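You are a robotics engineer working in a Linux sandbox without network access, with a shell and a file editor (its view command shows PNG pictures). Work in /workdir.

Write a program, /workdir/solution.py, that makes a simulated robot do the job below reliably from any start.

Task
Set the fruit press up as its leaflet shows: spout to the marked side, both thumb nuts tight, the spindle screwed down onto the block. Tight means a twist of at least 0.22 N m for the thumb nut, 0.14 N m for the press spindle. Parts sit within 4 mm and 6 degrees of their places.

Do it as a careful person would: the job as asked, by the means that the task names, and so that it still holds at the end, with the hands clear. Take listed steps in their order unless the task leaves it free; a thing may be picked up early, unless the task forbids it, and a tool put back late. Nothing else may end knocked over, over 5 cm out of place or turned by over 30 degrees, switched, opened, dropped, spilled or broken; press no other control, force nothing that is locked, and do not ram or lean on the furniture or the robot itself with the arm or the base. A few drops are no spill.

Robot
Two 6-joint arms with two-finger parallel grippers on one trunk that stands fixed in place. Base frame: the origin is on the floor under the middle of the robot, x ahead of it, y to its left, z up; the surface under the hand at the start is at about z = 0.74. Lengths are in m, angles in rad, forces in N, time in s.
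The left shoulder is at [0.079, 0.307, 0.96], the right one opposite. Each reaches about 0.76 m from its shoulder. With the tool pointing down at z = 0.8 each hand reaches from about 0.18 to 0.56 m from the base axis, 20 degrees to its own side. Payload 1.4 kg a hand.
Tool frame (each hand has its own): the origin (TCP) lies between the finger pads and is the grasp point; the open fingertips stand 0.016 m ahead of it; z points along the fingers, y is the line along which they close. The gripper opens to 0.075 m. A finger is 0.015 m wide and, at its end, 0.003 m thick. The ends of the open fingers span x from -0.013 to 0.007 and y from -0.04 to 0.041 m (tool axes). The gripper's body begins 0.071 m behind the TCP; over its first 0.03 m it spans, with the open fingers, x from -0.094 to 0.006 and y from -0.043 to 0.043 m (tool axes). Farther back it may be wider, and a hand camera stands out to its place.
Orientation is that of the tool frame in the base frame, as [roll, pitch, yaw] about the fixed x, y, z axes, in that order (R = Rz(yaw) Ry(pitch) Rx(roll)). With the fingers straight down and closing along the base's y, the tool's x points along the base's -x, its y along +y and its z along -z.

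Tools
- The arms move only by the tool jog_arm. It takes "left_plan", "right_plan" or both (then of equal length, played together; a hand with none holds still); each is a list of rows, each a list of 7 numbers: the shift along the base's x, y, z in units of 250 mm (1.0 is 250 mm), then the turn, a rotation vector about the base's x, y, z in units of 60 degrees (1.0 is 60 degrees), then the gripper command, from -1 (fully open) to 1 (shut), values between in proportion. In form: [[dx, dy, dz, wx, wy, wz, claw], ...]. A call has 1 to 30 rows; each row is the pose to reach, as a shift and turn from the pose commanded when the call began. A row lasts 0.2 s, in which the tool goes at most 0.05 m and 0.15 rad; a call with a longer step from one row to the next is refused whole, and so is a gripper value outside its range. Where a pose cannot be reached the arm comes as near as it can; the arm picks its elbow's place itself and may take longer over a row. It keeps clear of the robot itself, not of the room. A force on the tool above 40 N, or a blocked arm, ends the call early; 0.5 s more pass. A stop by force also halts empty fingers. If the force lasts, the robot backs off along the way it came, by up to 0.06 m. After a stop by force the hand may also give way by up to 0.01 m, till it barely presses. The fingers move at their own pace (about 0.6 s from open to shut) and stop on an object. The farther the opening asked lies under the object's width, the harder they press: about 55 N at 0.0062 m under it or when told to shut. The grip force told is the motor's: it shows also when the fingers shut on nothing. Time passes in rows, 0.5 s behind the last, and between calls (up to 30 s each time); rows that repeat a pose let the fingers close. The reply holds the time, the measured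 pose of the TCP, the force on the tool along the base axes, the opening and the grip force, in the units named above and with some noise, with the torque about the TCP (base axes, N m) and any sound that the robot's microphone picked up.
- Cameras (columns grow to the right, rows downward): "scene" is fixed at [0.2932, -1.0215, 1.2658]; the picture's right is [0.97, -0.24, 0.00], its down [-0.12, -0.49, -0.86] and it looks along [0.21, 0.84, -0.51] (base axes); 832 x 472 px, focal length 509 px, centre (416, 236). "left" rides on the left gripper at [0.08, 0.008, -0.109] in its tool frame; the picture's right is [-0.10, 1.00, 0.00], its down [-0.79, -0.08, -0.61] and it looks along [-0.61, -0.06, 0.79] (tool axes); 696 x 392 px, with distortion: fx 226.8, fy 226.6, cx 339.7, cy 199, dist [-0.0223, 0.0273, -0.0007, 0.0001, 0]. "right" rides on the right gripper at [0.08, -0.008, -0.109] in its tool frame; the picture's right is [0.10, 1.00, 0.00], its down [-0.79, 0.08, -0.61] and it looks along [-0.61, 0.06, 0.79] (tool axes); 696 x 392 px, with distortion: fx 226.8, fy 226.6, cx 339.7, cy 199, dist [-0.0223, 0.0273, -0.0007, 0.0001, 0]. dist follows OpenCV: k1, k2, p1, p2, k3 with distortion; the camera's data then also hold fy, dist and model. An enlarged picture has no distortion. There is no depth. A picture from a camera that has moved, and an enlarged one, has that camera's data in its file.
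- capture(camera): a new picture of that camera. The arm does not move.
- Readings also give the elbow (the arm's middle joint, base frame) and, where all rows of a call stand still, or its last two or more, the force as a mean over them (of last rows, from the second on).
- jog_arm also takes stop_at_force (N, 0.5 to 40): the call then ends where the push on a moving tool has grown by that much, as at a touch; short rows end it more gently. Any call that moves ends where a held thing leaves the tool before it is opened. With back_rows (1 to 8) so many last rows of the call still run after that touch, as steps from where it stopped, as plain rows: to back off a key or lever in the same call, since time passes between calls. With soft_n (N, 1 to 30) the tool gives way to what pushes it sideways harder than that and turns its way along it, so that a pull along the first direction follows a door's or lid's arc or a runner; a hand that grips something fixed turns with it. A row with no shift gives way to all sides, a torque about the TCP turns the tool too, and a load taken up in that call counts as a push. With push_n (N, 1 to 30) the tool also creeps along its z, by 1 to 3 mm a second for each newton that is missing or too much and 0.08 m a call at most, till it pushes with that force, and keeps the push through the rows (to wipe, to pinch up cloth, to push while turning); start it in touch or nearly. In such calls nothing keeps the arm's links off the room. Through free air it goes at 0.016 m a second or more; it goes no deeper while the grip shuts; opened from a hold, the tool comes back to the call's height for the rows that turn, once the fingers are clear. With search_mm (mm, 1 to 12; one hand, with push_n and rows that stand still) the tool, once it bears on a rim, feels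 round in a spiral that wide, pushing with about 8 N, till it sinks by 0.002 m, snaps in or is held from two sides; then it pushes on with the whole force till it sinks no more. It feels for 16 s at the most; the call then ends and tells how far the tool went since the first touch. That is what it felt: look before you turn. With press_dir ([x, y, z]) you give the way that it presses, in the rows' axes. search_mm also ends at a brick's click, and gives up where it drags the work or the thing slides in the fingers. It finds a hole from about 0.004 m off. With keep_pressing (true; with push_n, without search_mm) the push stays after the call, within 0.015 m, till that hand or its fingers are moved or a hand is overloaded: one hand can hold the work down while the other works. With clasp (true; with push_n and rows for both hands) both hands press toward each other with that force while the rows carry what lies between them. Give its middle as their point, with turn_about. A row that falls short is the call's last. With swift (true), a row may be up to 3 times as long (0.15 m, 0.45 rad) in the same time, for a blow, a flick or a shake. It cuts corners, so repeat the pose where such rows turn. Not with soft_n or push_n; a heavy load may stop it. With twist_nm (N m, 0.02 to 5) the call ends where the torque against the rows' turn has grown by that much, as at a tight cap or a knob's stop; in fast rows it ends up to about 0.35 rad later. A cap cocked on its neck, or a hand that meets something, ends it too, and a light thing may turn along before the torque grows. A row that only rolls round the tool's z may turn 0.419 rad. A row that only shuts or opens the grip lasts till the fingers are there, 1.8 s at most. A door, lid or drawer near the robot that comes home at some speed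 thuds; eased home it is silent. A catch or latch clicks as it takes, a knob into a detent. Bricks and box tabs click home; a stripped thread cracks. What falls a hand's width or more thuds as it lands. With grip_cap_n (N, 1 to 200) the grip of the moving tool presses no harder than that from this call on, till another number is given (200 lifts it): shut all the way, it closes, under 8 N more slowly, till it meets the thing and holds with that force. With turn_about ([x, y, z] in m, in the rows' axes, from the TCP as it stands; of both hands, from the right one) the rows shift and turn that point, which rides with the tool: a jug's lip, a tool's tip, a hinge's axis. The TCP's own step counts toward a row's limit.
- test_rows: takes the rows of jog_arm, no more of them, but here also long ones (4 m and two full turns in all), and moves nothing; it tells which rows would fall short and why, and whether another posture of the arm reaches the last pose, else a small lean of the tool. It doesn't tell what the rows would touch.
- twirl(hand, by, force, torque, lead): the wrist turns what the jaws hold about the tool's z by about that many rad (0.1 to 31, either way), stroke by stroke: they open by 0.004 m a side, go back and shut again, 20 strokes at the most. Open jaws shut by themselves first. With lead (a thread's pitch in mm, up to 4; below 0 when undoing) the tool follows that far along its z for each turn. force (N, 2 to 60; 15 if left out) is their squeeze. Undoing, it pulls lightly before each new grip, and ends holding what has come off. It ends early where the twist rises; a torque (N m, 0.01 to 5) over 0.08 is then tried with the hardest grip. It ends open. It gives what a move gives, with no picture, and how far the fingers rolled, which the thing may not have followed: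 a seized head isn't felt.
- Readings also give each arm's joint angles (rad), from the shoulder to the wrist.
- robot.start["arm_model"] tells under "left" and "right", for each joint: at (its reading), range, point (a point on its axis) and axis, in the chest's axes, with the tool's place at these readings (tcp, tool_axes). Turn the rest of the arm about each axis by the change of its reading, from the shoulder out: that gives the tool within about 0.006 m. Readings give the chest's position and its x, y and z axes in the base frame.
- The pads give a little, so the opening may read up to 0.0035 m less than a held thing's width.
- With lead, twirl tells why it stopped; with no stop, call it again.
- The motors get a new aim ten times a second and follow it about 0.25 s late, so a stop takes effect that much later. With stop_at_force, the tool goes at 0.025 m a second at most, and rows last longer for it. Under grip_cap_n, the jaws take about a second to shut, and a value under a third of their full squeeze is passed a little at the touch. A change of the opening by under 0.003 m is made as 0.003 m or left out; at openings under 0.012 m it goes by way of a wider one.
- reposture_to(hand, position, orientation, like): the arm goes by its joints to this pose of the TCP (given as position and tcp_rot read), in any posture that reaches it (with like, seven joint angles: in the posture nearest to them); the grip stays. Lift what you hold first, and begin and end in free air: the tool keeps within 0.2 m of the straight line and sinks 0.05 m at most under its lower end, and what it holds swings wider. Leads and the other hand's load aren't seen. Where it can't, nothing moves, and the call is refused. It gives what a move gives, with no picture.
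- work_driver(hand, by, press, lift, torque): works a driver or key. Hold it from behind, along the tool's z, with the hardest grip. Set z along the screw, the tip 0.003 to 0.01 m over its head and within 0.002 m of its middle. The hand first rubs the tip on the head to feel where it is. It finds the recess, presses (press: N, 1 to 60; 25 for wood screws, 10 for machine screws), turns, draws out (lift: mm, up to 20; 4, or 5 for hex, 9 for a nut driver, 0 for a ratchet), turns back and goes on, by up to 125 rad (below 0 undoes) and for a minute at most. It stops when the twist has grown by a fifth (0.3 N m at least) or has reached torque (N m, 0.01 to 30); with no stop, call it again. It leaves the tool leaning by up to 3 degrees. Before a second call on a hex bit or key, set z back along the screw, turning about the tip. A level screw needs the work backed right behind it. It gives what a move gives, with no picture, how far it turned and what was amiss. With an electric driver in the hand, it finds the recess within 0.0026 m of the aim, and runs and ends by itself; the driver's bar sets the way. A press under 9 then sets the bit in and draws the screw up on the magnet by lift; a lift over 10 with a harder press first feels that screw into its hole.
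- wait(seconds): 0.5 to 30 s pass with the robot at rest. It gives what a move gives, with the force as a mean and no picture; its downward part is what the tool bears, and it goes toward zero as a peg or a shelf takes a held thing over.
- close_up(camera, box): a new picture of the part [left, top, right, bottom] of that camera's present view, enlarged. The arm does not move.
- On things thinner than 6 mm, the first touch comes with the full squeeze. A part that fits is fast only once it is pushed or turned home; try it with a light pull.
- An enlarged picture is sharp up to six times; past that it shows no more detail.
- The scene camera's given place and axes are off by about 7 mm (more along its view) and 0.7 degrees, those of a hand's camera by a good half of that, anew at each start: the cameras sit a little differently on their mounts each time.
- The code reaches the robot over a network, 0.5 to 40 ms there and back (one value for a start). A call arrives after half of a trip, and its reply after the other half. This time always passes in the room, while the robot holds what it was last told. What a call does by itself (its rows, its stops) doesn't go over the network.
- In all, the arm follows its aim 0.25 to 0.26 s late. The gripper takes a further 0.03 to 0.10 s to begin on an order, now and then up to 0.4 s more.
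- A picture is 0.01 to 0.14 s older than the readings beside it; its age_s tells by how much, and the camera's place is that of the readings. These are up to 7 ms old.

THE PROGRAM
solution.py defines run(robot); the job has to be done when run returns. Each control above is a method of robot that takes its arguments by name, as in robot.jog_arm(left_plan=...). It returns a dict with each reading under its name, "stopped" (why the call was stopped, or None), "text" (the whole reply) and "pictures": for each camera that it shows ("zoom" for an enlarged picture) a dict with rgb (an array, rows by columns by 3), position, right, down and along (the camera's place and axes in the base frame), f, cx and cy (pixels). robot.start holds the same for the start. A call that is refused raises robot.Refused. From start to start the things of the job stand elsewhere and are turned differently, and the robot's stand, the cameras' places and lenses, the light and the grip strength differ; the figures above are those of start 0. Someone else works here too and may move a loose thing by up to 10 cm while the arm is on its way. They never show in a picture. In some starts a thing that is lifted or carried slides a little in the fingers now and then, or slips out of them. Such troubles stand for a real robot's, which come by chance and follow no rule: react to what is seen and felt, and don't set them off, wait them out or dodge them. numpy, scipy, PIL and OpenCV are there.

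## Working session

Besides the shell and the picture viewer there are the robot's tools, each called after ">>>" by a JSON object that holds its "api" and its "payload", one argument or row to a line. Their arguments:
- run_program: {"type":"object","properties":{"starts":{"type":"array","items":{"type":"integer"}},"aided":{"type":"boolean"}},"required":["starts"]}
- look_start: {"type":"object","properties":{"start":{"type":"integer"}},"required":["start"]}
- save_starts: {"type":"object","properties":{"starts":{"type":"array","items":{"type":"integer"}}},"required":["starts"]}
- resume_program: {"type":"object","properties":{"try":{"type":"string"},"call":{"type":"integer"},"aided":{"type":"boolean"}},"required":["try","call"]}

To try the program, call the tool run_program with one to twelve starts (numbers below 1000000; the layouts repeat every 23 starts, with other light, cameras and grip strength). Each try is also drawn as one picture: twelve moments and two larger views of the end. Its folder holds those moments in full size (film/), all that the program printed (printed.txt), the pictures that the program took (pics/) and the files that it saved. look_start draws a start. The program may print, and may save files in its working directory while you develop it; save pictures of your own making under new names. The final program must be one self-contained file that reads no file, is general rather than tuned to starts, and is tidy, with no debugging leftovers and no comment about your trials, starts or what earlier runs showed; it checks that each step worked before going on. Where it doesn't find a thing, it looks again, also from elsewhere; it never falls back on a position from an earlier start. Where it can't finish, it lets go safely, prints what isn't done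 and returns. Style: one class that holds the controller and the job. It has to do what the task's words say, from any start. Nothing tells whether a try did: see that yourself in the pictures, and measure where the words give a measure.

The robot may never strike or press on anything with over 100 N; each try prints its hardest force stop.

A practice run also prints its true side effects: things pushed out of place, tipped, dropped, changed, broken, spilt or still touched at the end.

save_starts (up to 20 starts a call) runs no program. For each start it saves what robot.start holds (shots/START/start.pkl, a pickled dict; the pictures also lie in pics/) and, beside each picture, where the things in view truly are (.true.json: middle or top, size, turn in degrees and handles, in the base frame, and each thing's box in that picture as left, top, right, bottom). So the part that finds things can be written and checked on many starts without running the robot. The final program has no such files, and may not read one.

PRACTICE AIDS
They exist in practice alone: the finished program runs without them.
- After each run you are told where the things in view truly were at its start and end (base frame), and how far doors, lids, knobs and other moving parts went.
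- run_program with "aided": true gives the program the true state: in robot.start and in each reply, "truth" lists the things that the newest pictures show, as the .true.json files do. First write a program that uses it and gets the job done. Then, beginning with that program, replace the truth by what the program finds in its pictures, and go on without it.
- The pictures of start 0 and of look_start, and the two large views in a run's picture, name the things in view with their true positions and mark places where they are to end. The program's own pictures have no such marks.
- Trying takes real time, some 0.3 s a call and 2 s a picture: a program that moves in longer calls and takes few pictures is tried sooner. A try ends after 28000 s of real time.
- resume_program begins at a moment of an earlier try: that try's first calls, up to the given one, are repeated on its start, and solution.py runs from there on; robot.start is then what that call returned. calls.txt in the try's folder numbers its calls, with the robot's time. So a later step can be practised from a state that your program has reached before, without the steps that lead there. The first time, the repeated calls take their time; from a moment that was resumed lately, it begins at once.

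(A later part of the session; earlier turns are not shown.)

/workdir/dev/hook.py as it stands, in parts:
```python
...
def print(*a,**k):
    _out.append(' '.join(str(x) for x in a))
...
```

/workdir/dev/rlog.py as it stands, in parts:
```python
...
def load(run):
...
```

```bash
cd /workdir; cat src/h_find.py src/k_screw.py src/m_job.py src/z_run.py; cat dev/hook.py dev/devp.py dev/e10.py
```

```text
    # Finding.

    def spots(self, hand, picture, name):
        """Points over the table at which a picture shows a patch of a thing's colour."""
        tone, anchor, size, _ = LOOKS[name]
        eye, ground = picture["pose"][:3, 3], apply(self.bench, TABLE_MAP.reshape(-1, 3))
        for support, top in (("frame", BASE_TOP), ("rest", 0.0414)):
            if support in self.places and support != name:
                ground[distance(SHAPES[support], apply(inv(self.places[support]), ground) + [0, 0, 0.01]) < 0, 2] += top
        points = ground + [0, 0, apply(lying(name), anchor)[0, 2]]
        behind = eye + (points - eye) * ((ground[:, 2:] + 0.007 - eye[2]) / (points[:, 2:] - eye[2]))
        pixels = project(picture, points)
        seen = in_view(picture, pixels)
        seen[seen] = ~blocked(self.screens(hand, name), eye, behind[seen], 0.005)
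        if seen.sum() < 300:
            return []
        colours = sample(picture["features"], pixels.reshape(*TABLE_MAP.shape[:2], 2))
        seen, points = seen.reshape(colours.shape[:2]), points.reshape(colours.shape)
        return [points[cell] for cell in patches(colours - np.median(colours[seen], 0), seen, tone, size / CELL)]

    def fits_in(self, name, pose, *without):
        """Whether a thing could stand at a pose without being inside another."""
        return clearance([(SHAPES[name], pose)], self.things(name, *without), 0) > -0.009

    def claim(self, name, pose, score):
        """Takes a thing to stand at a pose, unless a better match is in the way. Worse ones in the way are dropped."""
        worse = [other for other, best in self.scores.items() if best < score and other in self.places and other != name]
        if self.fits_in(name, pose, *worse):
            self.places[name], self.scores[name] = pose, score
            for other in worse:
                if not self.fits_in(other, self.places[other]):
                    del self.places[other]
                    self.scores[other] = LIKELY

    def scan(self, hand, names):
        """Looks for things in all that a hand's camera sees from where it is."""
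        overview = self.picture(hand)
        for name in names:
            form, reach, bodies = SHAPES[name], 0.015 + 1.3 * LOOKS[name][2], self.screens(hand, name)
            for point in self.spots(hand, overview, name)[:3]:
                picture = self.picture(hand, point, 1.2 * form["radius"] + reach)
                doubt = spread(reach, 0.005, 0.05 if name == "spindle" else 0.01, 0.2)
                pose, _, score = recognise(picture, form, standing(name, point), doubt, bodies, reach)
                share = shown(picture, form, pose, bodies)
                self.note("scan", hand, name, point, pose, score, share)
                if score > self.scores[name] and share > 0.55:
                    self.claim(name, pose, score)
                if self.scores[name] > SURE:
                    break

    def spot_frame(self, hand):
        """Looks for the frame with a camera that may point well off its readings. Tells whether it was seen."""
        for point in self.spots(hand, self.picture(hand), "frame")[:2]:
            picture = self.picture(hand, point + [0, 0, 0.05], 0.2)
            eye = picture["pose"][:3, 3]
            guesses = []
            for error in np.linspace(-0.2, 0.2, 7):
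                tip = nudge(shift(*eye), np.r_[0, 0, 0, error * unit(np.cross(point - eye, (0, 0, 1)))]) @ shift(*-eye)
                ray = apply(tip, point)[0] - eye
                guesses.extend(inv(tip) @ standing("frame", eye + ray * (point - eye)[2] / min(ray[2], -0.05)))
            bodies = self.screens(hand, "frame")
            seen, covariance, score = recognise(picture, SHAPES["frame"], guesses, spread(0.05, 0.05, 0.06, 0.1), bodies, 0.06, 10)
            share = shown(picture, SHAPES["frame"], seen, bodies)
            self.note("scan", hand, "frame", point, seen, score, share)
            if score > 0.6 and share > 0.7:
                self.places.setdefault("frame", shift(*seen[:2, 3], TABLE_Z) @ turn("z", yaw_of(seen)))
                self.add_sight(hand, picture, seen, covariance)
                return True
        return False

    def lookouts(self, hands=SIDE):
        """Takes the hands from one high outlook over the table to the next."""
        for base, lift, elbow in LOOKOUTS:
            for hand in hands:
                joints = np.array([base * SIDE[hand], lift, elbow, 1.5, 0, 0])
                if clearance(self.arm(hand, joints), self.obstacles(hand)) > 0.025 and self.travel(hand, joints):
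                    yield hand

    def nearer_first(self, pose):
        return sorted(SIDE, key=lambda hand: norm((pose - shoulder(hand))[:2, 3]))

    def tour(self, poses):
        """Takes a hand's camera close to each of these places on the table."""
        for pose in poses:
            for hand in self.nearer_first(pose):
                self.park(OTHER[hand])
                if self.view(hand, "pan", shift(*pose[:2, 3], TABLE_Z)):
                    yield hand

    def inspect(self, name, lean=0.006):
        """Takes a close look at a thing, from elsewhere if need be, and forgets its place unless it is there."""
        eyes = []
        near, far = self.nearer_first(self.places[name])
        for hand in (near, near, far):
            self.park(OTHER[hand])
            if self.view(hand, name, self.places[name], eyes):
                eyes.append(self.camera(hand)[:3, 3])
                if self.look(hand, name, 0.025, lean, True) and self.fits_in(name, self.places[name]):
                    return True
        self.lost[name] = self.places.pop(name)
        return False

    def find(self, *names):
        """Looks for things: where they were, from the outlooks, and from close by all over the table."""
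        for hand in SIDE:
            self.park(hand)
        fence, self.fence = self.fence, (self.fence[0], TALLEST)
        grid = self.bench @ shift(*np.mgrid[-0.5:0.51:0.2, -0.2:0.25:0.22].reshape(2, -1))
        last = [self.lost[name] for name in names if name in self.lost]
        try:
            for viewpoints in (self.tour(last), self.lookouts(), self.tour(grid), self.lookouts()):
                missing = [name for name in names if name not in self.places]
                if not missing:
                    break
                self.scores = dict.fromkeys(missing, LIKELY)
                for hand in viewpoints:
                    self.scan(hand, [name for name in missing if self.scores[name] <= SURE])
                    if min(self.scores.values()) > SURE:
                        break
                for name in missing:
                    if name in self.places and name != "leaflet":
                        self.inspect(name)
        finally:
            self.fence = fence

    def review(self, names):
        """Checks from above that loose things still stand where they did, and finds those that don't."""
        unseen = [name for name in names if name in self.places]
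        for hand in SIDE:
            self.park(hand)
        for _, hand in zip(range(4), self.lookouts()):
            for name in list(unseen):
                form, pose, bodies = SHAPES[name], self.places[name], self.screens(hand, name)
                camera = dict(self.lenses[hand], pose=self.camera(hand))
                camera["centre"] = np.array([camera["cx"], camera["cy"]])
                if shown(camera, form, pose, bodies) > 0.6:
                    picture = self.close_look(hand, name, pose, 0.02)
                    score = seek(picture, form, pose, spread(0.008, 0.004, 0.01, 0.03), bodies, 0.02, 3, 0.5)[2]
                    self.note("review", hand, name, score)
                    if convincing(name, score):
                        unseen.remove(name)
            if not unseen:
                break
        for name in unseen:
            self.inspect(name)
        missing = [name for name in names if name not in self.places]
        if missing:
            self.find(*missing)

    def find_frame(self):
        """Finds the frame and its marked side, and learns the arms' errors from it."""
        for hand in SIDE:
            self.park(hand)
        for hand in SIDE:
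            for _ in self.lookouts([hand]):
                self.find_fingers(hand)
                if self.spot_frame(hand):
                    break
            else:
                raise RuntimeError("the press frame is not to be seen")
            self.park(hand)
        self.fence = (0.22, TALLEST)
        for hand in SIDE:
            self.learn_arm(hand)
        if max(self.letterings, default=1) < 0.12:
            self.places["frame"] = self.bench @ turn("z", PI)
        self.note("letters", np.round(self.letterings, 2))
    # Screwing.

    def sweep(self, name):
        """The hand, tilt and range of headings for strokes about a part's upright axis."""
        thread, step = THREADS[name], np.radians(5)
        headings = np.arange(-36, 36) * step
        points = apply(self.seat_of(name), [(0, 0, thread["grip"]), (0, 0, thread["grip"] - thread["travel"])])
        tools = np.array([turning_grip(name, point, headings[:, None], TILTS) for point in points])
        options = []
        for hand in SIDE:
            joints = self.joints_for(hand, np.array([*tools, tools[0] @ shift(z=-0.03)]))
            free = slack(joints).min(0)
            costs = np.where(free > 0.03, 0.15 / (abs(free) + 0.05) + 0.5 * (1 - np.cos(TILTS)), np.inf)
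            index = np.nonzero(np.isfinite(costs))
            if len(index[0]):
                bodies = self.arm(hand, joints[(slice(None), *index)], thread["gape"])
                room = clearance(bodies, self.things(name)).min(0)
                costs[index] += np.where(room > 0, 0.003 / (abs(room) + 0.001), np.inf)
            for span in thread["spans"]:
                worst = np.max([np.roll(costs, -count, 0) for count in range(span + 1)], 0)
                last, tilt = np.unravel_index(np.argmin(worst), worst.shape)
                options.append((worst[last, tilt] + 25 / span, hand, TILTS[tilt], headings[last], span * step))
        if np.isinf(min(options)[0]):
            raise RuntimeError(f"no hand can turn the {name}")
        self.note("sweep", name, min(options))
        return min(options)[1:]

    def twist(self, hand, point):
        """The torque that resists a clockwise turn about the upright axis through a point."""
        lever = self.tool(hand)[:3, 3] - point
        return self.reading[hand + "_moment"][2] + np.cross(lever, self.reading[hand + "_contact_force"])[2]

    def swing(self, hand, name, point, tilt, heading, sink=0.0, **options):
        """Turns the tool about the upright axis through a point to a heading, sinking on the way."""
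        share = np.linspace(0, 1, 13)
        start = heading + wrap(heading_of(self.tool(hand)) - heading)
        arc = shift(z=-sink * share) @ turning_grip(name, point, start + share * (heading - start), tilt)
        arc = nudge(arc, (1 - share[:, None]) ** 3 * gap(arc[0], self.tool(hand)))
        return self.play(hand, self.paced(hand, self.joints_for(hand, arc), 0.85 if options else 1.0), **options)

    def grip_point(self, hand, name):
        """Looks at a part on its thread, and tells where on the thread's axis to pinch it."""
        if not self.look(hand, name, 0.006):
            raise InterruptedError(f"the {name} is not on its thread")
        return apply(self.places[name], (0, 0, 0.02))[0] + [0, 0, THREADS[name]["grip"] - 0.02]

    def cinch(self, hand, point, thread, friction):
        """Turns a gripped part on in small steps. It is tight once it stands the twist or its shape forces the jaws apart."""
        spin, narrowest = shift(*point) @ turn("z", -thread["step"]) @ shift(*-point), FULL_GAPE
        for _ in range(thread["steps"]):
            if self.play(hand, np.tile(self.joints_for(hand, spin @ self.tool(hand)), (3, 1)), twist_nm=2):
                break
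            width = self.reading[hand + "_grip_width"]
            narrowest = min(narrowest, width)
            self.note("cinch", self.twist(hand, point), heading_of(self.tool(hand)), width)
            if self.twist(hand, point) > friction + thread["twist"] or width > narrowest + 0.0012:
                return True
        return False

    def screw(self, name):
        """Turns a part down its thread, stroke by stroke, and cinches it once it resists."""
        thread = THREADS[name]
        hand, tilt, last, span = self.sweep(name)
        self.park(OTHER[hand])
        self.worker, self.gape[hand] = hand, thread["gape"]
        point = apply(self.places[name], (0, 0, thread["grip"]))[0]
        if not self.travel(hand, self.joints_for(hand, turning_grip(name, point, last + span / 2, tilt) @ shift(z=-0.03))):
            raise InterruptedError(f"no way to the {name}")
        self.glide(hand, turning_grip(name, self.grip_point(hand, name), last + span / 2, tilt), 0.3)
        point = self.grip_point(hand, name)
        frictions, resists = [], False
        for _ in range(int(2 * PI * (thread["travel"] / thread["pitch"] + 2) / (span - 0.3))):
            first, end = last + span, last
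            if name == "spindle":
                first, end = first - (first - yaw_of(self.places[name])) % (PI / 2), last + 0.13
            self.swing(hand, name, point, tilt, first)
            point = (point + self.grip_point(hand, name)) / 2
            if name == "spindle":
                first += wrap(yaw_of(self.places[name]) - first, PI / 2)
            self.settle(hand, turning_grip(name, point, first, tilt), 0.002)
            if self.jaws(hand, 0, grip_cap_n=200 if resists else 28) < 0.015:
                raise InterruptedError(f"the fingers missed the {name}")
            self.aims[hand] = self.read_pose(hand)
            friction = np.clip(np.median(frictions or [0.15]), 0.08, 0.3)
            tight = resists and self.cinch(hand, point, thread, friction)
            if resists:
                resists = False
            else:
                sink = thread["pitch"] * (first - end) / (2 * PI) + 0.002
                resists = self.swing(hand, name, point, tilt, end, sink, twist_nm=thread["twist"])
                frictions += [] if resists else [self.twist(hand, point)]
            angle = wrap(first - heading_of(self.tool(hand)))
            self.note("stroke", hand, name, angle, resists, self.twist(hand, point), point[2] - thread["grip"] - TABLE_Z)
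            self.jaws(hand, thread["gape"])
            sink = thread["pitch"] * angle / (2 * PI)
            point[2] -= sink
            self.places[name] = self.places[name] @ shift(z=-sink) @ turn("z", -angle)
            if tight:
                left = self.grip_point(hand, name)[2] - thread["grip"] - self.seat_of(name)[2, 3] + thread["travel"]
                self.note("tight", name, left, friction)
                self.glide(hand, self.tool(hand) @ shift(z=-RUN_UP), 0.3)
                if left > 0.004:
                    raise InterruptedError(f"the {name} binds before it is down")
                return
        raise InterruptedError(f"the {name} doesn't get tight")
    # The job.

    def insist(self, step, *arguments):
        """Runs a step, and again if something cuts it short."""
        for _ in range(3):
            try:
                return step(*arguments)
            except InterruptedError as mishap:
                print(f"Trying again: {mishap}")
        raise RuntimeError("the arms can't move freely")

    def withdraw(self):
        """Puts down what is held, and takes both hands clear of the press."""
        for hand in SIDE:
            for step in (self.set_aside, self.let_go, self.park):
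                try:
                    if self.held[hand] or step == self.park:
                        step(hand)
                except InterruptedError as mishap:
                    print(f"While withdrawing: {mishap}")

    def work(self):
        waiting = list(PARTS)
        try:
            self.insist(self.find_frame)
            self.insist(self.find, *list(LOOKS)[1:])
            self.fence = (0.5, -1)
            for name in PARTS:
                self.insist(self.review, waiting + ["rest"])
                self.install(name)
                waiting.remove(name)
                self.worker = None
            print("The press is set up.")
        except RuntimeError as trouble:
            print(f"Giving up: {trouble}. Not done: {', '.join(waiting)}.")
        self.withdraw()
def run(robot):
    Press(robot).work()


import pickle, time, traceback
np.set_printoptions(precision=4, suppress=True, linewidth=200)
NAMES={'slatted press basket':'basket','juice pan':'pan','pressing plate':'plate','packing block':'block','cross beam':'beam','thumb nut':'nut','spindle rest':'rest','press spindle':'spindle','press frame':'frame'}
def truepose(t):
    c=np.array(t['centre'],float); Y=turn('z',np.radians(t['yaw']))
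    if t['name']=='press spindle': return shift(*c)@Y@turn('x',np.radians(t['tilt']))@shift(z=-.048)
    c[2]-=t['size'][2]/2
    if t['tilt']==0: c[2]=t['foot_top_z'][0]
    return shift(*c)@Y@shift(y=.016*(t['name']=='juice pan'))
class Spy:
    def __init__(s,robot):
        s.robot=robot; s.start=robot.start; s.Refused=robot.Refused; s.log=[]; s.tag=None; s.truth=robot.start.get('truth',[]); s.n=0; s.extra=None; s.t=0
    def __getattr__(s,name):
        def f(**k):
            t=time.time(); r=getattr(s.robot,name)(**k); s.n+=1
            e={a:b for a,b in r.items() if a!='pictures'}; e['pictures']={c:{a:b for a,b in p.items() if a!='rgb'} for c,p in r.get('pictures',{}).items()}
            s.log.append(dict(n=s.n,name=name,tag=s.tag,args=k,r=e,real=time.time()-t,extra=s.extra() if s.extra and name=='close_up' else None))
            if r.get('truth'): s.truth=r['truth']
            if 'time_s' in r: s.t=r['time_s']
            if r.get('stopped'): print(f'  [{s.n}] stopped:',r['stopped'])
            for line in r.get('text','').split('\n'):
                if name not in('close_up','capture') and not line.startswith(('left_','right_','time_s','chest','truth','left joints','right joints','stops so far','stopped in')) and line.strip(): print(f'  [{s.n}] text:',line[:300])
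            return r
        return f
    def save(s): pickle.dump(s.log,open('log.pkl','wb'))
def true_places(truth):
    out={}; k=0
    for t in truth:
        n=NAMES.get(t['name'])
        if n=='nut': k+=1; n=f'nut {k}'
        if n: out[n]=truepose(t)
    return out
def mm(g): return np.round(np.r_[g[:3]*1000,np.degrees(g[3:])],1).tolist()
_print=print; _out=[]
def print(*a,**k):
    _out.append(' '.join(str(x) for x in a))
def flush(tail=0):
    open('dev.txt','w').write('\n'.join(_out)+'\n')
    for l in (_out[-tail:] if tail else []): _print(l[:200])
class Dev(Press):
    def __init__(s,robot):
        s.spy=Spy(robot); d=pickle.loads(SNAP) if SNAP else {}
        if d: s.spy.start=dict(robot.start); s.spy.start['pictures']=d['lenses']; s.spy.n=d.pop('n')
        Press.__init__(s,s.spy); s.t0=time.time(); s.__dict__.update(d)
        s.spy.extra=lambda: dict(places=dict(s.places),errors=dict(s.errors),mounts=dict(s.mounts),reading={k:v for k,v in s.reading.items() if k not in('pictures','text','arm_model')},held=dict(s.held))
    def true(s,name,near):
        c=[truepose(t) for t in s.spy.truth if NAMES.get(t['name'])==name.split()[0]]
        return min(c,key=lambda P:norm(P[:3,3]-near[:3,3])) if c else None
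    def vs(s,name,pose):
        T=s.true(name,pose); F=s.true('frame',EYE)
        if F is not None: s.F=F
        if T is None or not hasattr(s,'F'): return ''
        return 'vs true '+str(mm(gap(T,s.F@inv(s.places['frame'])@pose)))
    def note(s,what,*a):
        head=f'[{s.spy.n} {s.spy.t:.0f}s] {what}'
        if what in('look','bearing','gauge','hold'):
            h,n,g,p,sc=a; s.spy.log[-1].update(tag=what,fit=(n,g,p,sc)); print(head,h,n,round(sc,2),mm(gap(g,p)),s.vs(n,p) if what in('gauge','look') else '')
        elif what=='scan':
            h,n,pt,p,sc,sh=a; s.spy.log[-1].update(tag=what,fit=(n,p,p,sc)); print(head,h,n,round(sc,2),round(sh,2),p[:3,3],s.vs(n,p) if 'frame' in s.places and sc>.5 else '')
        elif what=='plan':
            n,b=a; T=b[2]; print(head,n,b[1],'cost',round(b[0],2),'final' if b[4] else f'stage {b[3][:2,3]}','tilt',round(np.degrees(np.arccos(np.clip(-T[2,2],-1,1)))),'heading',round(np.degrees(np.arctan2(T[1,1],T[0,1]))-90),'at',apply(inv(s.places[n])@T,PINCH)[0] if n in s.places else '')
        elif what=='miss': h=[h for h in SIDE if s.held[h]][0]; print(head,a[0],mm(a[1]),'F',s.reading[h+'_contact_force'],s.vs(a[0],s.tool(h)@s.held[h][1]))
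        elif what=='seated': print(head,a[0],None if a[1] is None else (mm(gap(a[2],a[1])),s.vs(a[0],a[1]),'z',round(float(a[1][2,3]-.74),4)))
        else: print(head,*[round(float(x),4) if isinstance(x,float) else x for x in a])
    def seeded(s):
        s.places=true_places(s.spy.truth); F=s.F=s.places['frame']
        for y in np.arange(.21,.4,.01):
            Lf=F@shift(.05,y,0)
            if clearance([(SHAPES[n],p) for n,p in s.places.items()],[(SHAPES['leaflet'],Lf)],0)>.015: break
        s.places['leaflet']=Lf
        for h in SIDE:
            s.travel(h,np.array([0,-.5,1.7,1.5,0,0])); print('fingers',s.find_fingers(h)); s.park(h)
        for h in SIDE: s.learn_arm(h)
        print('frame',mm(gap(F,s.places['frame']))); D=s.places['frame']@inv(F)
        s.places={k:v if k=='frame' else D@v for k,v in s.places.items()}
    KEEP=('places','sights','held','gape','errors','mounts','first_joints','aims','F','random')
    def snap(s,label=''):
        d={k:getattr(s,k) for k in s.KEEP if hasattr(s,k)}; d['lenses']={h:{k:(v if k!='rgb' else np.zeros(v.shape[:2]+(0,))) for k,v in p.items()} for h,p in s.lenses.items()}
        d['n']=s.spy.n; pickle.dump(d,open(f'snap{s.spy.n}.pkl','wb')); print('SNAP',s.spy.n,label); flush()
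    def done(s,tail=0):
        print('real',round(time.time()-s.t0),'sim',s.spy.t,'calls',s.spy.n,'in calls',round(sum(l['real'] for l in s.spy.log))); s.spy.save(); flush(tail)
def run(robot):
    p=Dev(robot); inst=p.install
    def install(n):
        print('INSTALL',n); inst(n); flush()
    p.install=install
    try: p.work()
    except Exception: print(traceback.format_exc())
    finally:
        for l in _out:
            if l.startswith(('Trying','Giving','Traceback','The press','While')): _print(l[:150] if l[:5]!='Trace' else l[-300:])
        p.done(1)
```

```bash
cd /workdir; cat dev/rlog.py dev/tr.py dev/k1.py dev/k2.py; sed -n 1,80p dev/lib.py
```

```text
import pickle,glob,json,cv2,numpy as np,os
def load(run):
    run=f'/workdir/runs/{run}'
    log=pickle.load(open(run+'/log.pkl','rb'))
    files=sorted(glob.glob(run+'/pics/*.png'),key=lambda f:int(os.path.basename(f).split('_')[0]))
    k=sum(len(l['r']['pictures']) for l in log); files=files[len(files)-k:]
    i=0; last=None
    for l in log:
        if 'left_position' in l['r']: last=l['r']
        l['read']=last
        for c,p in l['r']['pictures'].items():
            p['file']=files[i]; i+=1; l['pic']=p
    return log
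import pickle,numpy as np,sys
r=sys.argv[1]; L=pickle.load(open(f'../runs/{r}/log.pkl','rb')); last={}
F=[t for l in L for t in l['r'].get('truth') or [] if t['name']=='press frame'][0]['centre']
for l in L:
    if l['name']!='close_up': continue
    for t in l['r'].get('truth') or []:
        if t['name'].split()[-1] in sys.argv[2:]:
            c=tuple(int(round(x)) for x in (np.array(t['centre'])-F)[:3]*1000)
            if max(map(abs,c[:2]))<25 and last.get(t['name'])!=c: print(l['n'],t['name'].split()[-1],c,t['tilt'],end=' | ')
            last[t['name']]=c
print()
from lib import *
run,a,b,thing=sys.argv[1],int(sys.argv[2]),int(sys.argv[3]),sys.argv[4]
P,L=restore(run,a)
print([x[:150] for x in open(f'../runs/{run}/dev.txt') if x[0]=='[' and a-4<=int(x[1:].split()[0])<=b+1 and 'review' not in x][:8])
T=None
for l in L:
    if l['n']<=a and l['r'].get('truth'):
        for t in l['r']['truth']:
            if NAMES.get(t['name'])==thing: T=truepose(t)
            if NAMES.get(t['name'])=='frame': F=truepose(t)
print('believed vs true',mm(gap(T,F@inv(P.places['frame'])@P.places[thing])))
for l in L:
    if a-2<=l['n']<=b and l['name']=='jog_arm':
        r=l['r']; h='left' if 'left_plan' in l['args'] else 'right'; P.reading=r; P.held=dict.fromkeys(SIDE)
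        print(l['n'],h,r[h+'_contact_force'],r[h+'_grip_width'],[round(1000*float(clearance([bd],[(SHAPES[thing],P.places[thing])],0))) for bd in P.arm(h)],P.tool(h)[:3,3])
from lib import *
run=sys.argv[1]; L=load(run); ims=[]
for n in map(int,sys.argv[2:]):
    l=[l for l in L if l['n']==n][0]; ims.append(cv2.imread(l['pic']['file']))
    print(n,[(t['name'],t['centre'],t['yaw']) for t in l['r']['truth'] if 'spindle' in t['name']])
h=min(i.shape[0] for i in ims); cv2.imwrite('/tmp/k2.png',np.hstack([cv2.resize(i,(int(i.shape[1]*h/i.shape[0]),h)) for i in ims]))
import glob,sys,os,pickle,json,time
import numpy as np
np.set_printoptions(precision=4,suppress=True,linewidth=170)
def source(upto='z'):
    return '\n\n'.join(open(f).read().rstrip('\n')+'\n' for f in sorted(glob.glob('/workdir/src/*.py')) if os.path.basename(f)[0]<=upto)
exec(compile(source(),'sol','exec'))
from rlog import load
from mont import mont
def readpose(r,h): return rigid(Rotation.from_euler('xyz',r[h+'_tcp_rot']).as_matrix(), r[h+'_position'])
CAM0={h:rigid(np.array([[-0.0974*s,-0.787,-0.6092],[0.9953,-0.077*s,-0.0597*s],[0,-0.6122,0.7907]]),(0.0801,0.0079*s,-0.109)) for h,s in SIDE.items()}
for h in CAM0: CAM0[h][:3,:3]=Rotation.from_matrix(CAM0[h][:3,:3]).as_matrix()
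def loadpic(l):
    p=dict(l['pic']); p['rgb']=cv2.imread(p['file'])[...,::-1].copy()
    if 'dist' in p:
        K=np.array([[p['f'],0,p['cx']-.5],[0,p['fy'],p['cy']-.5],[0,0,1]]); K2=K.copy(); K2[1,1]=p['f']; p['rgb']=cv2.undistort(p['rgb'],K,np.array(p['dist'],float),None,K2)
    p['tensors']={}; p['features']=features(p['rgb']); p['hand']=l['args']['camera']; p['read']=l['read']; p['centre']=np.array([p['cx'],p['cy']])-.5
    p['pose']=rigid(np.array([p['right'],p['down'],p['along']],float).T,p['position'])
    if p['hand']!='scene': p['pose']=readpose(l['read'],p['hand'])@CAM0[p['hand']]
    return p
def draw(pic,items,bodies=(),k=2,crop=True,r=16):
    im=cv2.resize(np.ascontiguousarray(pic['rgb'][...,::-1]),None,fx=k,fy=k,interpolation=cv2.INTER_CUBIC); allp=[]
    for j,(form,pose) in enumerate(items):
        _,uv,_=outline(pic,form,pose,list(bodies)+[it for i,it in enumerate(items) if i!=j]); uv=(uv+.5)*k-.5; allp.append(uv)
        for p in uv: cv2.circle(im,(int(p[0]*16),int(p[1]*16)),r,[(255,255,0),(0,255,0),(255,0,255)][j%3],-1,cv2.LINE_AA,4)
    allp=np.vstack(allp)
    if crop and len(allp):
        a=np.maximum(allp.min(0)-25,0).astype(int); b=(allp.max(0)+25).astype(int); im=im[a[1]:b[1],a[0]:b[0]]
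    return im
def truepose(t):
    c=np.array(t['centre'],float); Y=turn('z',np.radians(t['yaw']))
    if t['name']=='press spindle': return shift(*c)@Y@turn('x',np.radians(t['tilt']))@shift(z=-.048)
    c[2]=t['foot_top_z'][0]
    return shift(*c)@Y@shift(y=.016*(t['name']=='juice pan'))
def bundle(pics,Ms,make,par,free,rounds=4,L=4,bodies=lambda i:(),sig=1.0):
    for it in range(rounds):
        sh=make(par); A=np.zeros((len(free),)*2); b=np.zeros(len(free)); sc=[]
        shs=[make({**par,k:par[k]+1e-5}) for k in free]
        for i,pic in enumerate(pics):
            Ms[i],_,s=match([pic],sh,Ms[i],spread(.01,.01,.1,.1),bodies(i),widths=(L,3,2)); sc.append(s); M=Ms[i]
            eye=pic['pose'][:3,3]; e=apply(inv(M),eye)[0]
            q,uv,nrm=outline(pic,sh,M,bodies(i)); allq=apply(M,contours(sh,e)[0])
            idx=[np.argmin(norm(allq-x,axis=1)) for x in q]
            Jp=np.array([((project(pic,apply(M,contours(s2,e)[0][idx]))-uv)*nrm).sum(1)/1e-5 for s2 in shs]).T
            pos,st=crossings(pic,uv,nrm,L+2)
            local=apply(inv(pic['pose']),q)
            g=(np.c_[nrm,-(nrm*local[:,:2]).sum(1)/local[:,2]]*pic['f']/local[:,2:])@pic['pose'][:3,:3].T; J=np.c_[g,np.cross(q-M[:3,3],g)]
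            w=st*np.exp(-.5*(pos/sig)**2); w=w/(w.sum(1)+.15)[:,None]; W=w.sum(1); y=(w*pos).sum(1)
            Hi=inv(J.T@(J*W[:,None])+np.eye(6)*1); B=Jp.T@(J*W[:,None])
            A+=Jp.T@(Jp*W[:,None])-B@Hi@B.T; b+=Jp.T@y-B@Hi@J.T@y
        d=np.linalg.solve(A+np.eye(len(free))/.001**2,b)*1.3
        for k,v in zip(free,d): par[k]+=v
    print({k:round(float(v)*1000,2) for k,v in par.items()},np.round(sc,2))
    return par
def spypic(l):
    p=dict(l['pic']); p['rgb']=cv2.imread(p['file'])[...,::-1].copy(); p['tensors']={}; p['features']=features(p['rgb']); p['hand']=h=l['args']['camera']
    p['centre']=np.array([p['cx'],p['cy']])-.5; p['x']=x=l['extra']; p['tag']=l['tag']; p['n']=l['n']; p['truth']=l['r'].get('truth')
    p['q']=solve(h,readpose(x['reading'],h)); e=x['errors'][h]
    p['tool']=true_links(h,p['q'],e)[-1] if len(e)>15 else links(h,p['q']+sagged(h,p['q'],e))[-1]; p['pose']=p['tool']@nudge(EYE,np.r_[0,0,0,e[-3:]])@x['mounts'][h]
    return p
exec(open('/workdir/dev/hook.py').read().split('_print=print')[0])
import types
def restore(run,n=None):
    L=load(run); st=int(run.split('start')[1])
    l=[l for l in L if l['extra'] and (n is None or l['n']<=n)][-1]; x=l['extra']
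    start=dict(x['reading']); start['pictures']={h:dict(json.load(open(f'/workdir/runs/{run}/pics/000_{h}.json')),rgb=np.zeros((392,696,3))) for h in SIDE}
    P=Press(types.SimpleNamespace(start=start)); P.places=dict(x['places']); P.errors=dict(x['errors']); P.mounts=dict(x['mounts']); P.held=dict(x['held'])
    P.gape={h:start[h+'_grip_width'] for h in SIDE}
    return P,L
```

```bash
cd /workdir; grep -n "INSTALL\|Trying" runs/023_start46/dev.txt | head -30; awk '/INSTALL nut 2/{f=1} f' runs/023_start46/dev.txt | grep -v "cinch\|bearing" | cut -c1-190 | sed -n 1,75p
```

```text
63:INSTALL pan
118:INSTALL basket
165:INSTALL plate
168:Trying again: the plate is not where it was
230:INSTALL block
290:INSTALL beam
338:INSTALL nut 1
443:INSTALL nut 2
530:Trying again: the fingers missed the nut 2
539:Trying again: the nut 2 is not where it was
545:Trying again: the nut 2 is not where it was
551:Trying again: the nut 2 is not where it was
INSTALL nut 2
[778 1022s] plan nut 2 right cost 1.74 final tilt 30 heading 38 at [ 0.     -0.      0.0155]
[781 1028s] look right nut 2 0.85 [-2.3, -0.2, 0.1, 0.2, -0.1, -2.6] vs true [0.1, -0.9, -0.1, 0.4, -0.1, -89.8]
[783 1030s] look right nut 2 0.86 [0.1, 2.1, -0.2, 0.1, 0.0, 0.3] vs true [0.2, 1.3, -0.3, 0.4, -0.1, -89.5]
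[790 1036s] took right nut 2 0.031
[793 1039s] hold right nut 2 0.81 [0.4, -0.2, 0.2, 0.3, -0.1, -5.4] 
[793 1039s] plan nut 2 right cost 0.8 final tilt 30 heading 8 at 
[798 1047s] hold right nut 2 0.8 [-0.2, -0.2, 0.1, -0.2, 0.0, -1.7] 
[800 1047s] gauge right nut 2 0.8 [0.4, -0.9, 0.8, 0.1, 0.1, -0.5] vs true [0.4, 0.6, 0.7, 0.2, 0.1, -89.9]
[803 1051s] gauge left nut 2 0.74 [-0.6, -0.9, 4.1, -0.9, 0.4, -0.4] vs true [-0.7, 0.7, 4.0, -0.8, -0.4, -89.7]
[803 1051s] miss nut 2 [0.8, 0.5, -14.4, -0.0, -0.1, 1.8] F [-2.3, -0.8, -1.3] vs true [-0.8, 0.5, 2.4, -0.1, 0.1, -89.8]
[809 1056s] gauge right nut 2 0.82 [0.6, 1.7, -1.7, 0.1, -0.1, -0.3] vs true [0.7, 0.1, 0.8, 0.3, 0.0, -90.3]
[811 1056s] gauge left nut 2 0.73 [0.5, 0.7, -2.8, -0.7, -0.4, -0.7] vs true [0.6, -0.9, -0.3, -0.1, -0.9, -90.7]
[814 1059s] gauge left nut 2 0.78 [-0.5, 2.7, -0.9, 1.0, -0.6, 0.7] vs true [-1.3, 1.0, 1.6, 1.5, 0.2, -89.3]
[814 1059s] miss nut 2 [-0.5, -2.2, 1.3, -0.3, 0.4, 0.2] F [-0.3, 0.1, -0.7] vs true [-0.5, 0.2, 0.7, 0.5, -0.1, -90.2]
[821 1063s] gauge right nut 2 0.82 [0.0, 0.5, 0.2, -0.0, 0.1, 0.1] vs true [0.5, 0.0, 1.0, -0.1, -0.2, -89.7]
[823 1063s] gauge left nut 2 0.78 [-0.6, 0.7, 0.3, 0.4, -0.4, 0.9] vs true [-0.1, 0.3, 1.1, 0.6, -0.2, -88.9]
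[826 1067s] gauge left nut 2 0.72 [1.0, -0.7, -1.5, -0.2, 0.9, 0.2] vs true [1.6, -1.1, -0.7, -0.8, 0.3, -89.6]
[826 1067s] miss nut 2 [-0.9, 0.1, 1.2, 0.1, 0.1, -0.5] F [1.2, 0.1, -0.3] vs true [0.9, -0.1, 0.8, -0.0, -0.1, -89.5]
[827 1068s] miss nut 2 [0.1, -0.0, -7.1, 0.0, -0.0, -0.2] F [1.1, 0.9, 1.2] vs true [0.9, 1.0, 0.1, -0.0, -0.0, -89.8]
[828 1069s] miss nut 2 [0.4, 0.2, -4.7, 0.0, -0.1, -0.2] F [2.1, 0.1, -0.4] vs true [0.6, 0.8, 0.7, -0.1, 0.1, -89.8]
[829 1070s] miss nut 2 [-0.9, 0.0, -1.2, -0.2, 0.3, 0.1] F [-1.2, 0.4, 0.1] vs true [0.9, -0.0, 1.2, 0.4, -0.0, -91.1]
[830 1071s] miss nut 2 [-0.9, -0.7, -1.2, -0.1, 0.3, 0.0] F [0.0, -0.2, 1.3] vs true [0.9, 0.7, 1.2, 0.3, -0.1, -91.0]
[831 1072s] miss nut 2 [-1.0, -0.2, -0.9, -0.2, 0.5, 0.1] F [1.5, 0.5, 4.5] vs true [1.0, 0.3, 0.9, 0.6, -0.3, -91.1]
[832 1074s] miss nut 2 [-1.2, -0.4, -0.5, -0.4, 0.5, 0.1] F [-0.5, -1.0, 4.8] vs true [1.2, 0.4, 0.5, 0.7, -0.1, -91.1]
[834 1074s] gauge right nut 2 0.81 [-0.5, -0.3, 0.1, -0.3, -0.1, 0.8] vs true [0.7, 0.1, 0.5, 0.5, -0.4, -90.3]
[836 1074s] gauge left nut 2 0.77 [0.2, -0.9, -0.8, -0.1, 0.8, 0.8] vs true [1.4, -0.5, -0.3, -0.0, 0.5, -90.3]
[839 1077s] gauge left nut 2 0.71 [-0.2, -0.3, 0.4, -0.5, -1.2, -0.0] vs true [0.9, 0.2, 0.9, 1.2, -1.4, -91.1]
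[839 1077s] miss nut 2 [-1.0, -0.1, -0.6, -0.1, 0.5, -0.7] F [-0.9, 0.4, 2.7] vs true [0.9, 0.1, 0.6, 0.4, -0.3, -90.3]
[839 1077s] miss nut 2 [-1.0, -0.1, -0.6, -0.1, 0.5, -0.7] F [-0.9, 0.4, 2.7] vs true [0.9, 0.1, 0.6, 0.4, -0.3, -90.3]
[844 1081s] gauge right nut 2 0.85 [-0.1, -0.2, -0.7, -0.0, -0.1, 0.4] vs true [0.5, 0.1, 0.4, 0.7, -0.3, -90.0]
[846 1081s] gauge left nut 2 0.74 [-1.5, 0.2, -0.1, -0.4, 0.6, 0.2] vs true [-0.9, 0.5, 1.1, -0.1, -0.0, -90.2]
[849 1085s] gauge left nut 2 0.69 [0.5, 2.0, 0.6, -0.4, 0.1, 1.2] vs true [1.1, 2.3, 1.7, 0.3, -0.5, -89.1]
[849 1085s] seated nut 2 ([0.3, -0.2, 0.8, 0.0, -0.4, 1.0], 'vs true [0.3, -0.2, 0.8, 0.3, -0.3, -90.0]', 'z', 0.1868)
[849 1085s] sweep nut 2 (np.float64(1.9198835938231515), 'right', np.float64(0.8726646259971648), np.float64(-0.9599310885968813), np.float64(2.2689280275926285))
[852 1092s] look right nut 2 0.77 [-2.0, -0.6, -0.7, -0.0, -0.1, -0.9] vs true [-1.7, -0.8, 0.1, 0.4, -0.4, -90.9]
[854 1094s] look right nut 2 0.77 [-2.1, 0.1, -0.2, 0.1, 0.4, 5.7] vs true [-3.8, -0.7, -0.0, 0.2, 0.0, -85.2]
[856 1097s] look right nut 2 0.76 [3.0, -4.6, 0.1, 0.0, -0.2, 0.3] vs true [-0.8, -5.3, 0.1, 0.4, -0.1, -84.9]
[859 1105s] stroke right nut 2 2.2398 False 0.1509 0.186
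[862 1111s] look right nut 2 0.82 [-0.1, -1.0, 0.1, -0.2, 0.3, 6.5] vs true [-0.9, -6.3, -0.4, 0.0, 0.0, -78.7]
[865 1119s] stroke right nut 2 2.2402 False 0.0551 0.1856
[868 1125s] look right nut 2 0.84 [-0.2, -0.2, -0.4, 0.1, 0.2, -1.7] vs true [-1.1, -6.5, -0.3, -0.0, 0.3, -81.8]
[871 1134s] stroke right nut 2 2.2305 False 0.1037 0.1849
[874 1140s] look right nut 2 0.8 [0.5, 0.9, 0.0, -0.5, 0.1, -3.4] vs true [-0.6, -5.6, -0.8, -0.5, -0.0, -88.0]
[877 1148s] stroke right nut 2 2.2361 False 0.0532 0.1843
[880 1154s] look right nut 2 0.78 [-0.6, -2.0, 0.5, 0.3, -0.1, 0.6] vs true [-1.2, -7.6, 0.2, -0.2, 0.1, -86.6]
[882 1161s] stroke right nut 2 2.2346 False 0.12 0.184
[885 1167s] look right nut 2 0.73 [-0.9, -0.4, -0.3, -0.4, 0.1, -0.1] vs true [-2.2, -7.9, -0.6, -0.6, -0.0, -84.7]
[887 1174s] stroke right nut 2 2.23 False 0.1993 0.1834
[890 1180s] look right nut 2 0.78 [0.4, -0.6, 0.2, -0.0, -0.2, -3.8] vs true [-1.7, -8.5, 0.1, -0.4, -0.1, -88.3]
[893 1188s] stroke right nut 2 2.2291 False 0.1105 0.183
[896 1194s] look right nut 2 0.71 [0.6, 0.5, -0.3, 0.1, -0.1, -5.7] vs true [-1.1, -8.0, -0.8, -0.3, -0.1, -92.7]
[899 1202s] stroke right nut 2 2.2332 False 0.1727 0.1823
[902 1208s] look right nut 2 0.71 [-0.6, 0.6, 0.3, 0.2, -0.2, 4.1] vs true [-1.7, -7.4, 0.0, -0.1, -0.1, -93.5]
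[906 1217s] stroke right nut 2 2.2217 False 0.0935 0.1819
[909 1223s] look right nut 2 0.79 [-0.1, -0.2, -0.4, -0.2, 0.1, 4.2] vs true [-1.8, -7.7, -0.9, -0.2, -0.2, -90.6]
[911 1231s] stroke right nut 2 2.2304 False 0.2377 0.1812
[914 1236s] look right nut 2 0.81 [0.3, -0.8, 0.3, 0.6, 0.1, 4.4] vs true [-1.5, -8.4, -0.1, 0.1, 0.3, -86.1]
[917 1244s] stroke right nut 2 2.2296 False 0.1469 0.1808
[920 1250s] look right nut 2 0.82 [-0.2, 0.7, -0.1, 0.6, 0.0, -3.8] vs true [-1.6, -7.8, -0.8, 0.6, 0.8, -89.6]
[923 1259s] stroke right nut 2 2.2329 False 0.1506 0.1802
[926 1265s] look right nut 2 0.82 [0.3, -0.0, 0.4, -0.5, 0.1, -2.2] vs true [-1.4, -7.8, 0.1, 0.1, 0.5, -89.7]
[930 1274s] stroke right nut 2 2.2264 False 0.1318 0.1799
[933 1279s] look right nut 2 0.79 [0.4, -0.5, -0.3, -0.1, 0.1, 1.2] vs true [-1.0, -8.3, -0.8, -0.0, 0.5, -89.0]
[936 1287s] stroke right nut 2 2.2179 False 0.0707 0.1793
[939 1293s] look right nut 2 0.84 [-0.1, 0.2, 0.0, -0.4, 0.0, 7.5] vs true [-1.1, -8.0, -0.3, -0.4, 0.1, -89.6]
[942 1301s] stroke right nut 2 2.2332 False 0.1316 0.1787
[945 1307s] look right nut 2 0.82 [-0.0, -0.1, 0.0, -0.2, -0.0, 1.6] vs true [-1.1, -8.1, -0.8, -0.5, -0.1, -89.0]
[948 1315s] stroke right nut 2 2.2306 False 0.1102 0.1782
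[951 1321s] look right nut 2 0.91 [-0.2, -0.0, -0.1, 0.5, -0.0, 0.4] vs true [-1.4, -8.2, -0.4, -0.1, 0.3, -87.3]
  [954] stopped: stopped in row 13 (right hand): the held thing left the tool; the commanded pose is now the measured one
[954 1327s] stroke right nut 2 1.0579 True -0.0576 0.1776
[957 1332s] look right nut 2 0.83 [2.0, 2.7, -0.1, -0.0, -0.1, -3.7] vs true [0.6, -5.5, -0.8, -0.1, 0.3, -132.6]
Trying again: the fingers missed the nut 2
[969 1352s] look right nut 2 0.38 [18.7, -14.8, -0.4, 0.1, -0.0, 5.8] vs true [26.4, -9.7, -1.3, -0.2, 0.3, -126.8]
```

```bash
cd /workdir/dev; cat > fr.py <<'E'
import pickle,numpy as np,sys
r=sys.argv[1]; L=pickle.load(open(f'../runs/{r}/log.pkl','rb')); last=None
for l in L:
    for t in l['r'].get('truth') or []:
        if t['name']=='press frame':
            c=(*np.round(np.array(t['centre'][:2])*1000).astype(int).tolist(),round(t['yaw']),t['tilt'])
            if c!=last: print(l['n'],c,end=' | ')
            last=c
print()
E
for r in ../runs/02[23]_start*; do r=$(basename $r); echo -n "$r: "; python fr.py $r | cut -c1-420; done
```

```text
022_start23: 1 (495, -150, -90, 0) | 
022_start24: 1 (495, -100, -90, 0) | 
022_start27: 2 (495, -100, -90, 0) | 
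022_start28: 1 (385, 385, -45, 0) | 
022_start29: 2 (495, -150, -90, 0) | 
022_start32: 1 (495, -150, -90, 0) | 
022_start33: 1 (495, -150, -90, 0) | 
022_start35: 1 (495, -250, -90, 0) | 
022_start36: 2 (495, -100, -90, 0) | 
022_start38: 1 (495, -100, -90, 0) | 
022_start40: 13 (545, -50, -90, 0) | 
022_start42: 13 (545, 50, -90, 0) | 
023_start25: 13 (495, 0, -90, 0) | 
023_start26: 1 (495, 50, -90, 0) | 
023_start30: 1 (495, -50, -90, 0) | 
023_start31: 1 (495, -250, -90, 0) | 
023_start34: 1 (495, 0, -90, 0) | 
023_start37: 1 (495, -50, -90, 0) | 939 (496, -50, -90, 0) | 943 (497, -51, -89, 0) | 944 (558, -69, -56, 0) | 
023_start39: 13 (495, 0, -90, 0) | 
023_start41: 13 (495, -50, -90, 0) | 
023_start46: 2 (495, -150, -90, 0) | 959 (545, -169, -63, 0) | 
023_start51: 1 (385, 385, -45, 0) | 1193 (386, 385, -45, 0) | 
023_start58: 1 (495, -250, -90, 0) | 
023_start65: 13 (545, 50, -90, 0) | 
```

```bash
cd /workdir/dev; cat > cl.py <<'E'
import pickle,numpy as np,sys
r=sys.argv[1]; a,b=map(int,sys.argv[2:4]); L=pickle.load(open(f'../runs/{r}/log.pkl','rb'))
for l in L:
    if a<=l['n']<=b and l['name']=='jog_arm':
        r=l['r']; h='left' if 'left_plan' in l['args'] else 'right'; p=np.array(l['args'][h+'_plan'])
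        o={k:v for k,v in l['args'].items() if 'plan' not in k}
        print(l['n'],h[0],len(p),'d',np.round(p[-1,:3]*250).astype(int).tolist(),np.round(p[-1,3:6]*60).astype(int).tolist(),'g',round(p[-1,6],2),'| pos',np.round(np.array(r[h+'_position'])*1000).astype(int).tolist(),'F',r[h+'_contact_force'],'Mz',r[h+'_moment'][2],'w',r[h+'_grip_width'],r[h+'_grasp_force'],o or '',(r['stopped'] or '')[:60])
E
python cl.py 023_start46 850 868; echo; python cl.py 023_start46 944 972
```

```text
850 l 19 d [-288, 345, 0] [13, 39, 100] g -0.81 | pos [210, 322, 1020] F [1.5, -2.0, 2.7] Mz -0.01 w 0.0678 0.0  
851 r 10 d [1, 1, -20] [3, -20, 0] g -0.41 | pos [467, -242, 974] F [1.9, 0.1, 0.3] Mz 0.03 w 0.0528 0.1  
853 r 5 d [21, 2, -22] [0, 0, 0] g -0.41 | pos [486, -240, 954] F [2.6, 0.9, 1.4] Mz -0.01 w 0.0528 0.1  
855 r 12 d [4, -4, -6] [-2, 1, 65] g -0.41 | pos [490, -242, 949] F [-3.0, 0.9, -1.4] Mz -0.02 w 0.0528 0.1  
857 r 1 d [1, -3, -1] [0, 0, 0] g -0.41 | pos [491, -246, 948] F [1.2, -0.5, -0.1] Mz -0.06 w 0.0528 0.0  
858 r 2 d [0, 0, 0] [0, 0, 0] g 1.0 | pos [494, -247, 949] F [-1.4, 1.1, -0.2] Mz 0.01 w 0.0333 25.4 {'grip_cap_n': 28} 
859 r 24 d [-6, 12, -2] [3, 1, -130] g 1.0 | pos [489, -230, 949] F [-3.4, -1.9, -0.4] Mz 0.12 w 0.0333 25.5 {'twist_nm': 0.42} 
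860 r 2 d [0, 0, 0] [0, 0, 0] g -0.41 | pos [490, -233, 948] F [-0.2, -0.1, 0.7] Mz 0.07 w 0.0534 0.1  
861 r 21 d [2, -13, -1] [-5, 0, 129] g -0.41 | pos [486, -247, 944] F [-6.6, 3.6, -1.6] Mz -0.07 w 0.0534 0.0  
863 r 5 d [6, 0, 3] [1, 1, 1] g -0.41 | pos [492, -248, 947] F [-2.1, 0.3, -0.7] Mz -0.02 w 0.0534 0.1  
864 r 2 d [0, 0, 0] [0, 0, 0] g 1.0 | pos [494, -248, 948] F [-2.8, 2.1, -0.3] Mz -0.03 w 0.033 23.6 {'grip_cap_n': 28} 
865 r 24 d [-5, 11, -2] [3, 0, -130] g 1.0 | pos [489, -230, 949] F [-0.7, 0.9, -0.1] Mz 0.05 w 0.0326 27.1 {'twist_nm': 0.42} 
866 r 2 d [0, 0, 0] [0, 0, 0] g -0.41 | pos [488, -233, 948] F [-0.1, -0.4, 0.1] Mz 0.07 w 0.0528 0.0  
867 r 21 d [4, -14, -1] [-4, -1, 129] g -0.41 | pos [490, -251, 945] F [-3.4, 1.9, 0.3] Mz -0.07 w 0.0528 0.1  

944 r 21 d [4, -14, 0] [-2, -1, 129] g -0.41 | pos [492, -254, 940] F [-3.6, 1.0, -1.1] Mz -0.07 w 0.0528 0.0  
946 r 1 d [0, 3, 0] [-1, 0, 1] g -0.41 | pos [493, -251, 940] F [-2.2, 0.8, -0.9] Mz -0.01 w 0.0528 0.0  
947 r 2 d [0, 0, 0] [0, 0, 0] g 1.0 | pos [493, -251, 939] F [-1.0, 0.4, -0.4] Mz 0.01 w 0.0317 25.9 {'grip_cap_n': 28} 
948 r 24 d [-4, 10, 0] [2, 0, -130] g 1.0 | pos [486, -228, 940] F [-4.4, 2.1, 0.1] Mz 0.05 w 0.0314 25.2 {'twist_nm': 0.42} 
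949 r 2 d [0, 0, 0] [0, 0, 0] g -0.41 | pos [488, -238, 943] F [-1.7, -0.6, -0.1] Mz 0.04 w 0.0534 0.1  
950 r 21 d [4, -13, -3] [-3, -1, 129] g -0.41 | pos [493, -253, 937] F [-4.4, 0.8, -1.2] Mz -0.06 w 0.0534 0.0  
952 r 1 d [0, 2, 2] [0, 1, 1] g -0.41 | pos [493, -251, 940] F [4.4, -2.4, 0.2] Mz 0.03 w 0.0534 0.1  
953 r 2 d [0, 0, 0] [0, 0, 0] g 1.0 | pos [493, -252, 939] F [-2.5, 0.1, 0.0] Mz 0.04 w 0.0323 26.2 {'grip_cap_n': 28} 
954 r 24 d [-4, 11, -1] [2, 0, -130] g 1.0 | pos [465, -243, 932] F [4.0, -0.1, 1.4] Mz -0.05 w 0.0 0.1 {'twist_nm': 0.42} stopped in row 13 (right hand): the held thing left the tool
955 r 2 d [0, 0, 0] [0, 0, 0] g -0.41 | pos [461, -231, 935] F [-3.4, 2.9, 2.3] Mz -0.03 w 0.0528 0.1  
956 r 11 d [31, -19, 4] [0, -6, 58] g -0.41 | pos [453, -255, 937] F [-12.8, 2.2, 1.8] Mz -0.04 w 0.0525 0.1  
958 r 10 d [40, 5, 2] [-3, -10, 4] g -0.41 | pos [452, -251, 929] F [-19.6, -2.0, 6.3] Mz -0.07 w 0.0515 0.1  
959 r 11 d [41, 1, 10] [-1, -11, 1] g -0.41 | pos [543, -263, 927] F [-7.3, -3.0, 1.6] Mz -0.07 w 0.0525 0.2  
960 r 11 d [-50, 14, 13] [4, 12, 0] g -0.41 | pos [531, -246, 959] F [-2.3, 0.8, -1.5] Mz -0.02 w 0.0531 0.1  
961 r 11 d [-38, -3, -20] [0, 12, -2] g -0.41 | pos [492, -245, 943] F [-6.1, 2.7, -2.8] Mz -0.02 w 0.0531 0.1  
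962 r 3 d [2, -4, -4] [0, 0, 0] g -0.41 | pos [492, -250, 941] F [-1.4, 0.9, -0.4] Mz 0.01 w 0.0531 0.1  
963 r 1 d [1, 1, -2] [0, 0, 0] g -0.41 | pos [494, -250, 939] F [0.2, -0.8, 0.1] Mz -0.01 w 0.0531 0.0  
964 r 2 d [0, 0, 0] [0, 0, 0] g 1.0 | pos [494, -250, 939] F [-0.2, -0.1, 1.5] Mz -0.04 w 0.0 42.3 {'grip_cap_n': 200} 
965 r 4 d [3, -2, 3] [1, -1, 0] g 1.0 | pos [497, -251, 941] F [-2.6, 1.0, 0.2] Mz 0.0 w 0.0 42.7  
966 r 2 d [0, 0, 0] [0, 0, 0] g 0.47 | pos [497, -252, 942] F [-0.2, -0.1, -0.8] Mz -0.01 w 0.0198 0.1  
967 r 7 d [-10, -38, 41] [0, 0, 0] g 0.47 | pos [486, -289, 981] F [-1.2, 1.5, -1.2] Mz -0.08 w 0.0198 0.1  
968 r 7 d [40, 28, 65] [-20, -5, -13] g 0.47 | pos [527, -263, 1042] F [-0.7, -0.6, -1.4] Mz 0.02 w 0.0198 0.1  
970 r 14 d [-49, 75, -5] [21, 17, -70] g 0.47 | pos [479, -188, 1040] F [1.5, -0.6, 0.5] Mz 0.04 w 0.0198 0.1  
972 r 11 d [-272, -134, -21] [-9, 13, -2] g 0.47 | pos [208, -322, 1023] F [1.4, 0.7, 0.7] Mz -0.04 w 0.0198 0.1  
```

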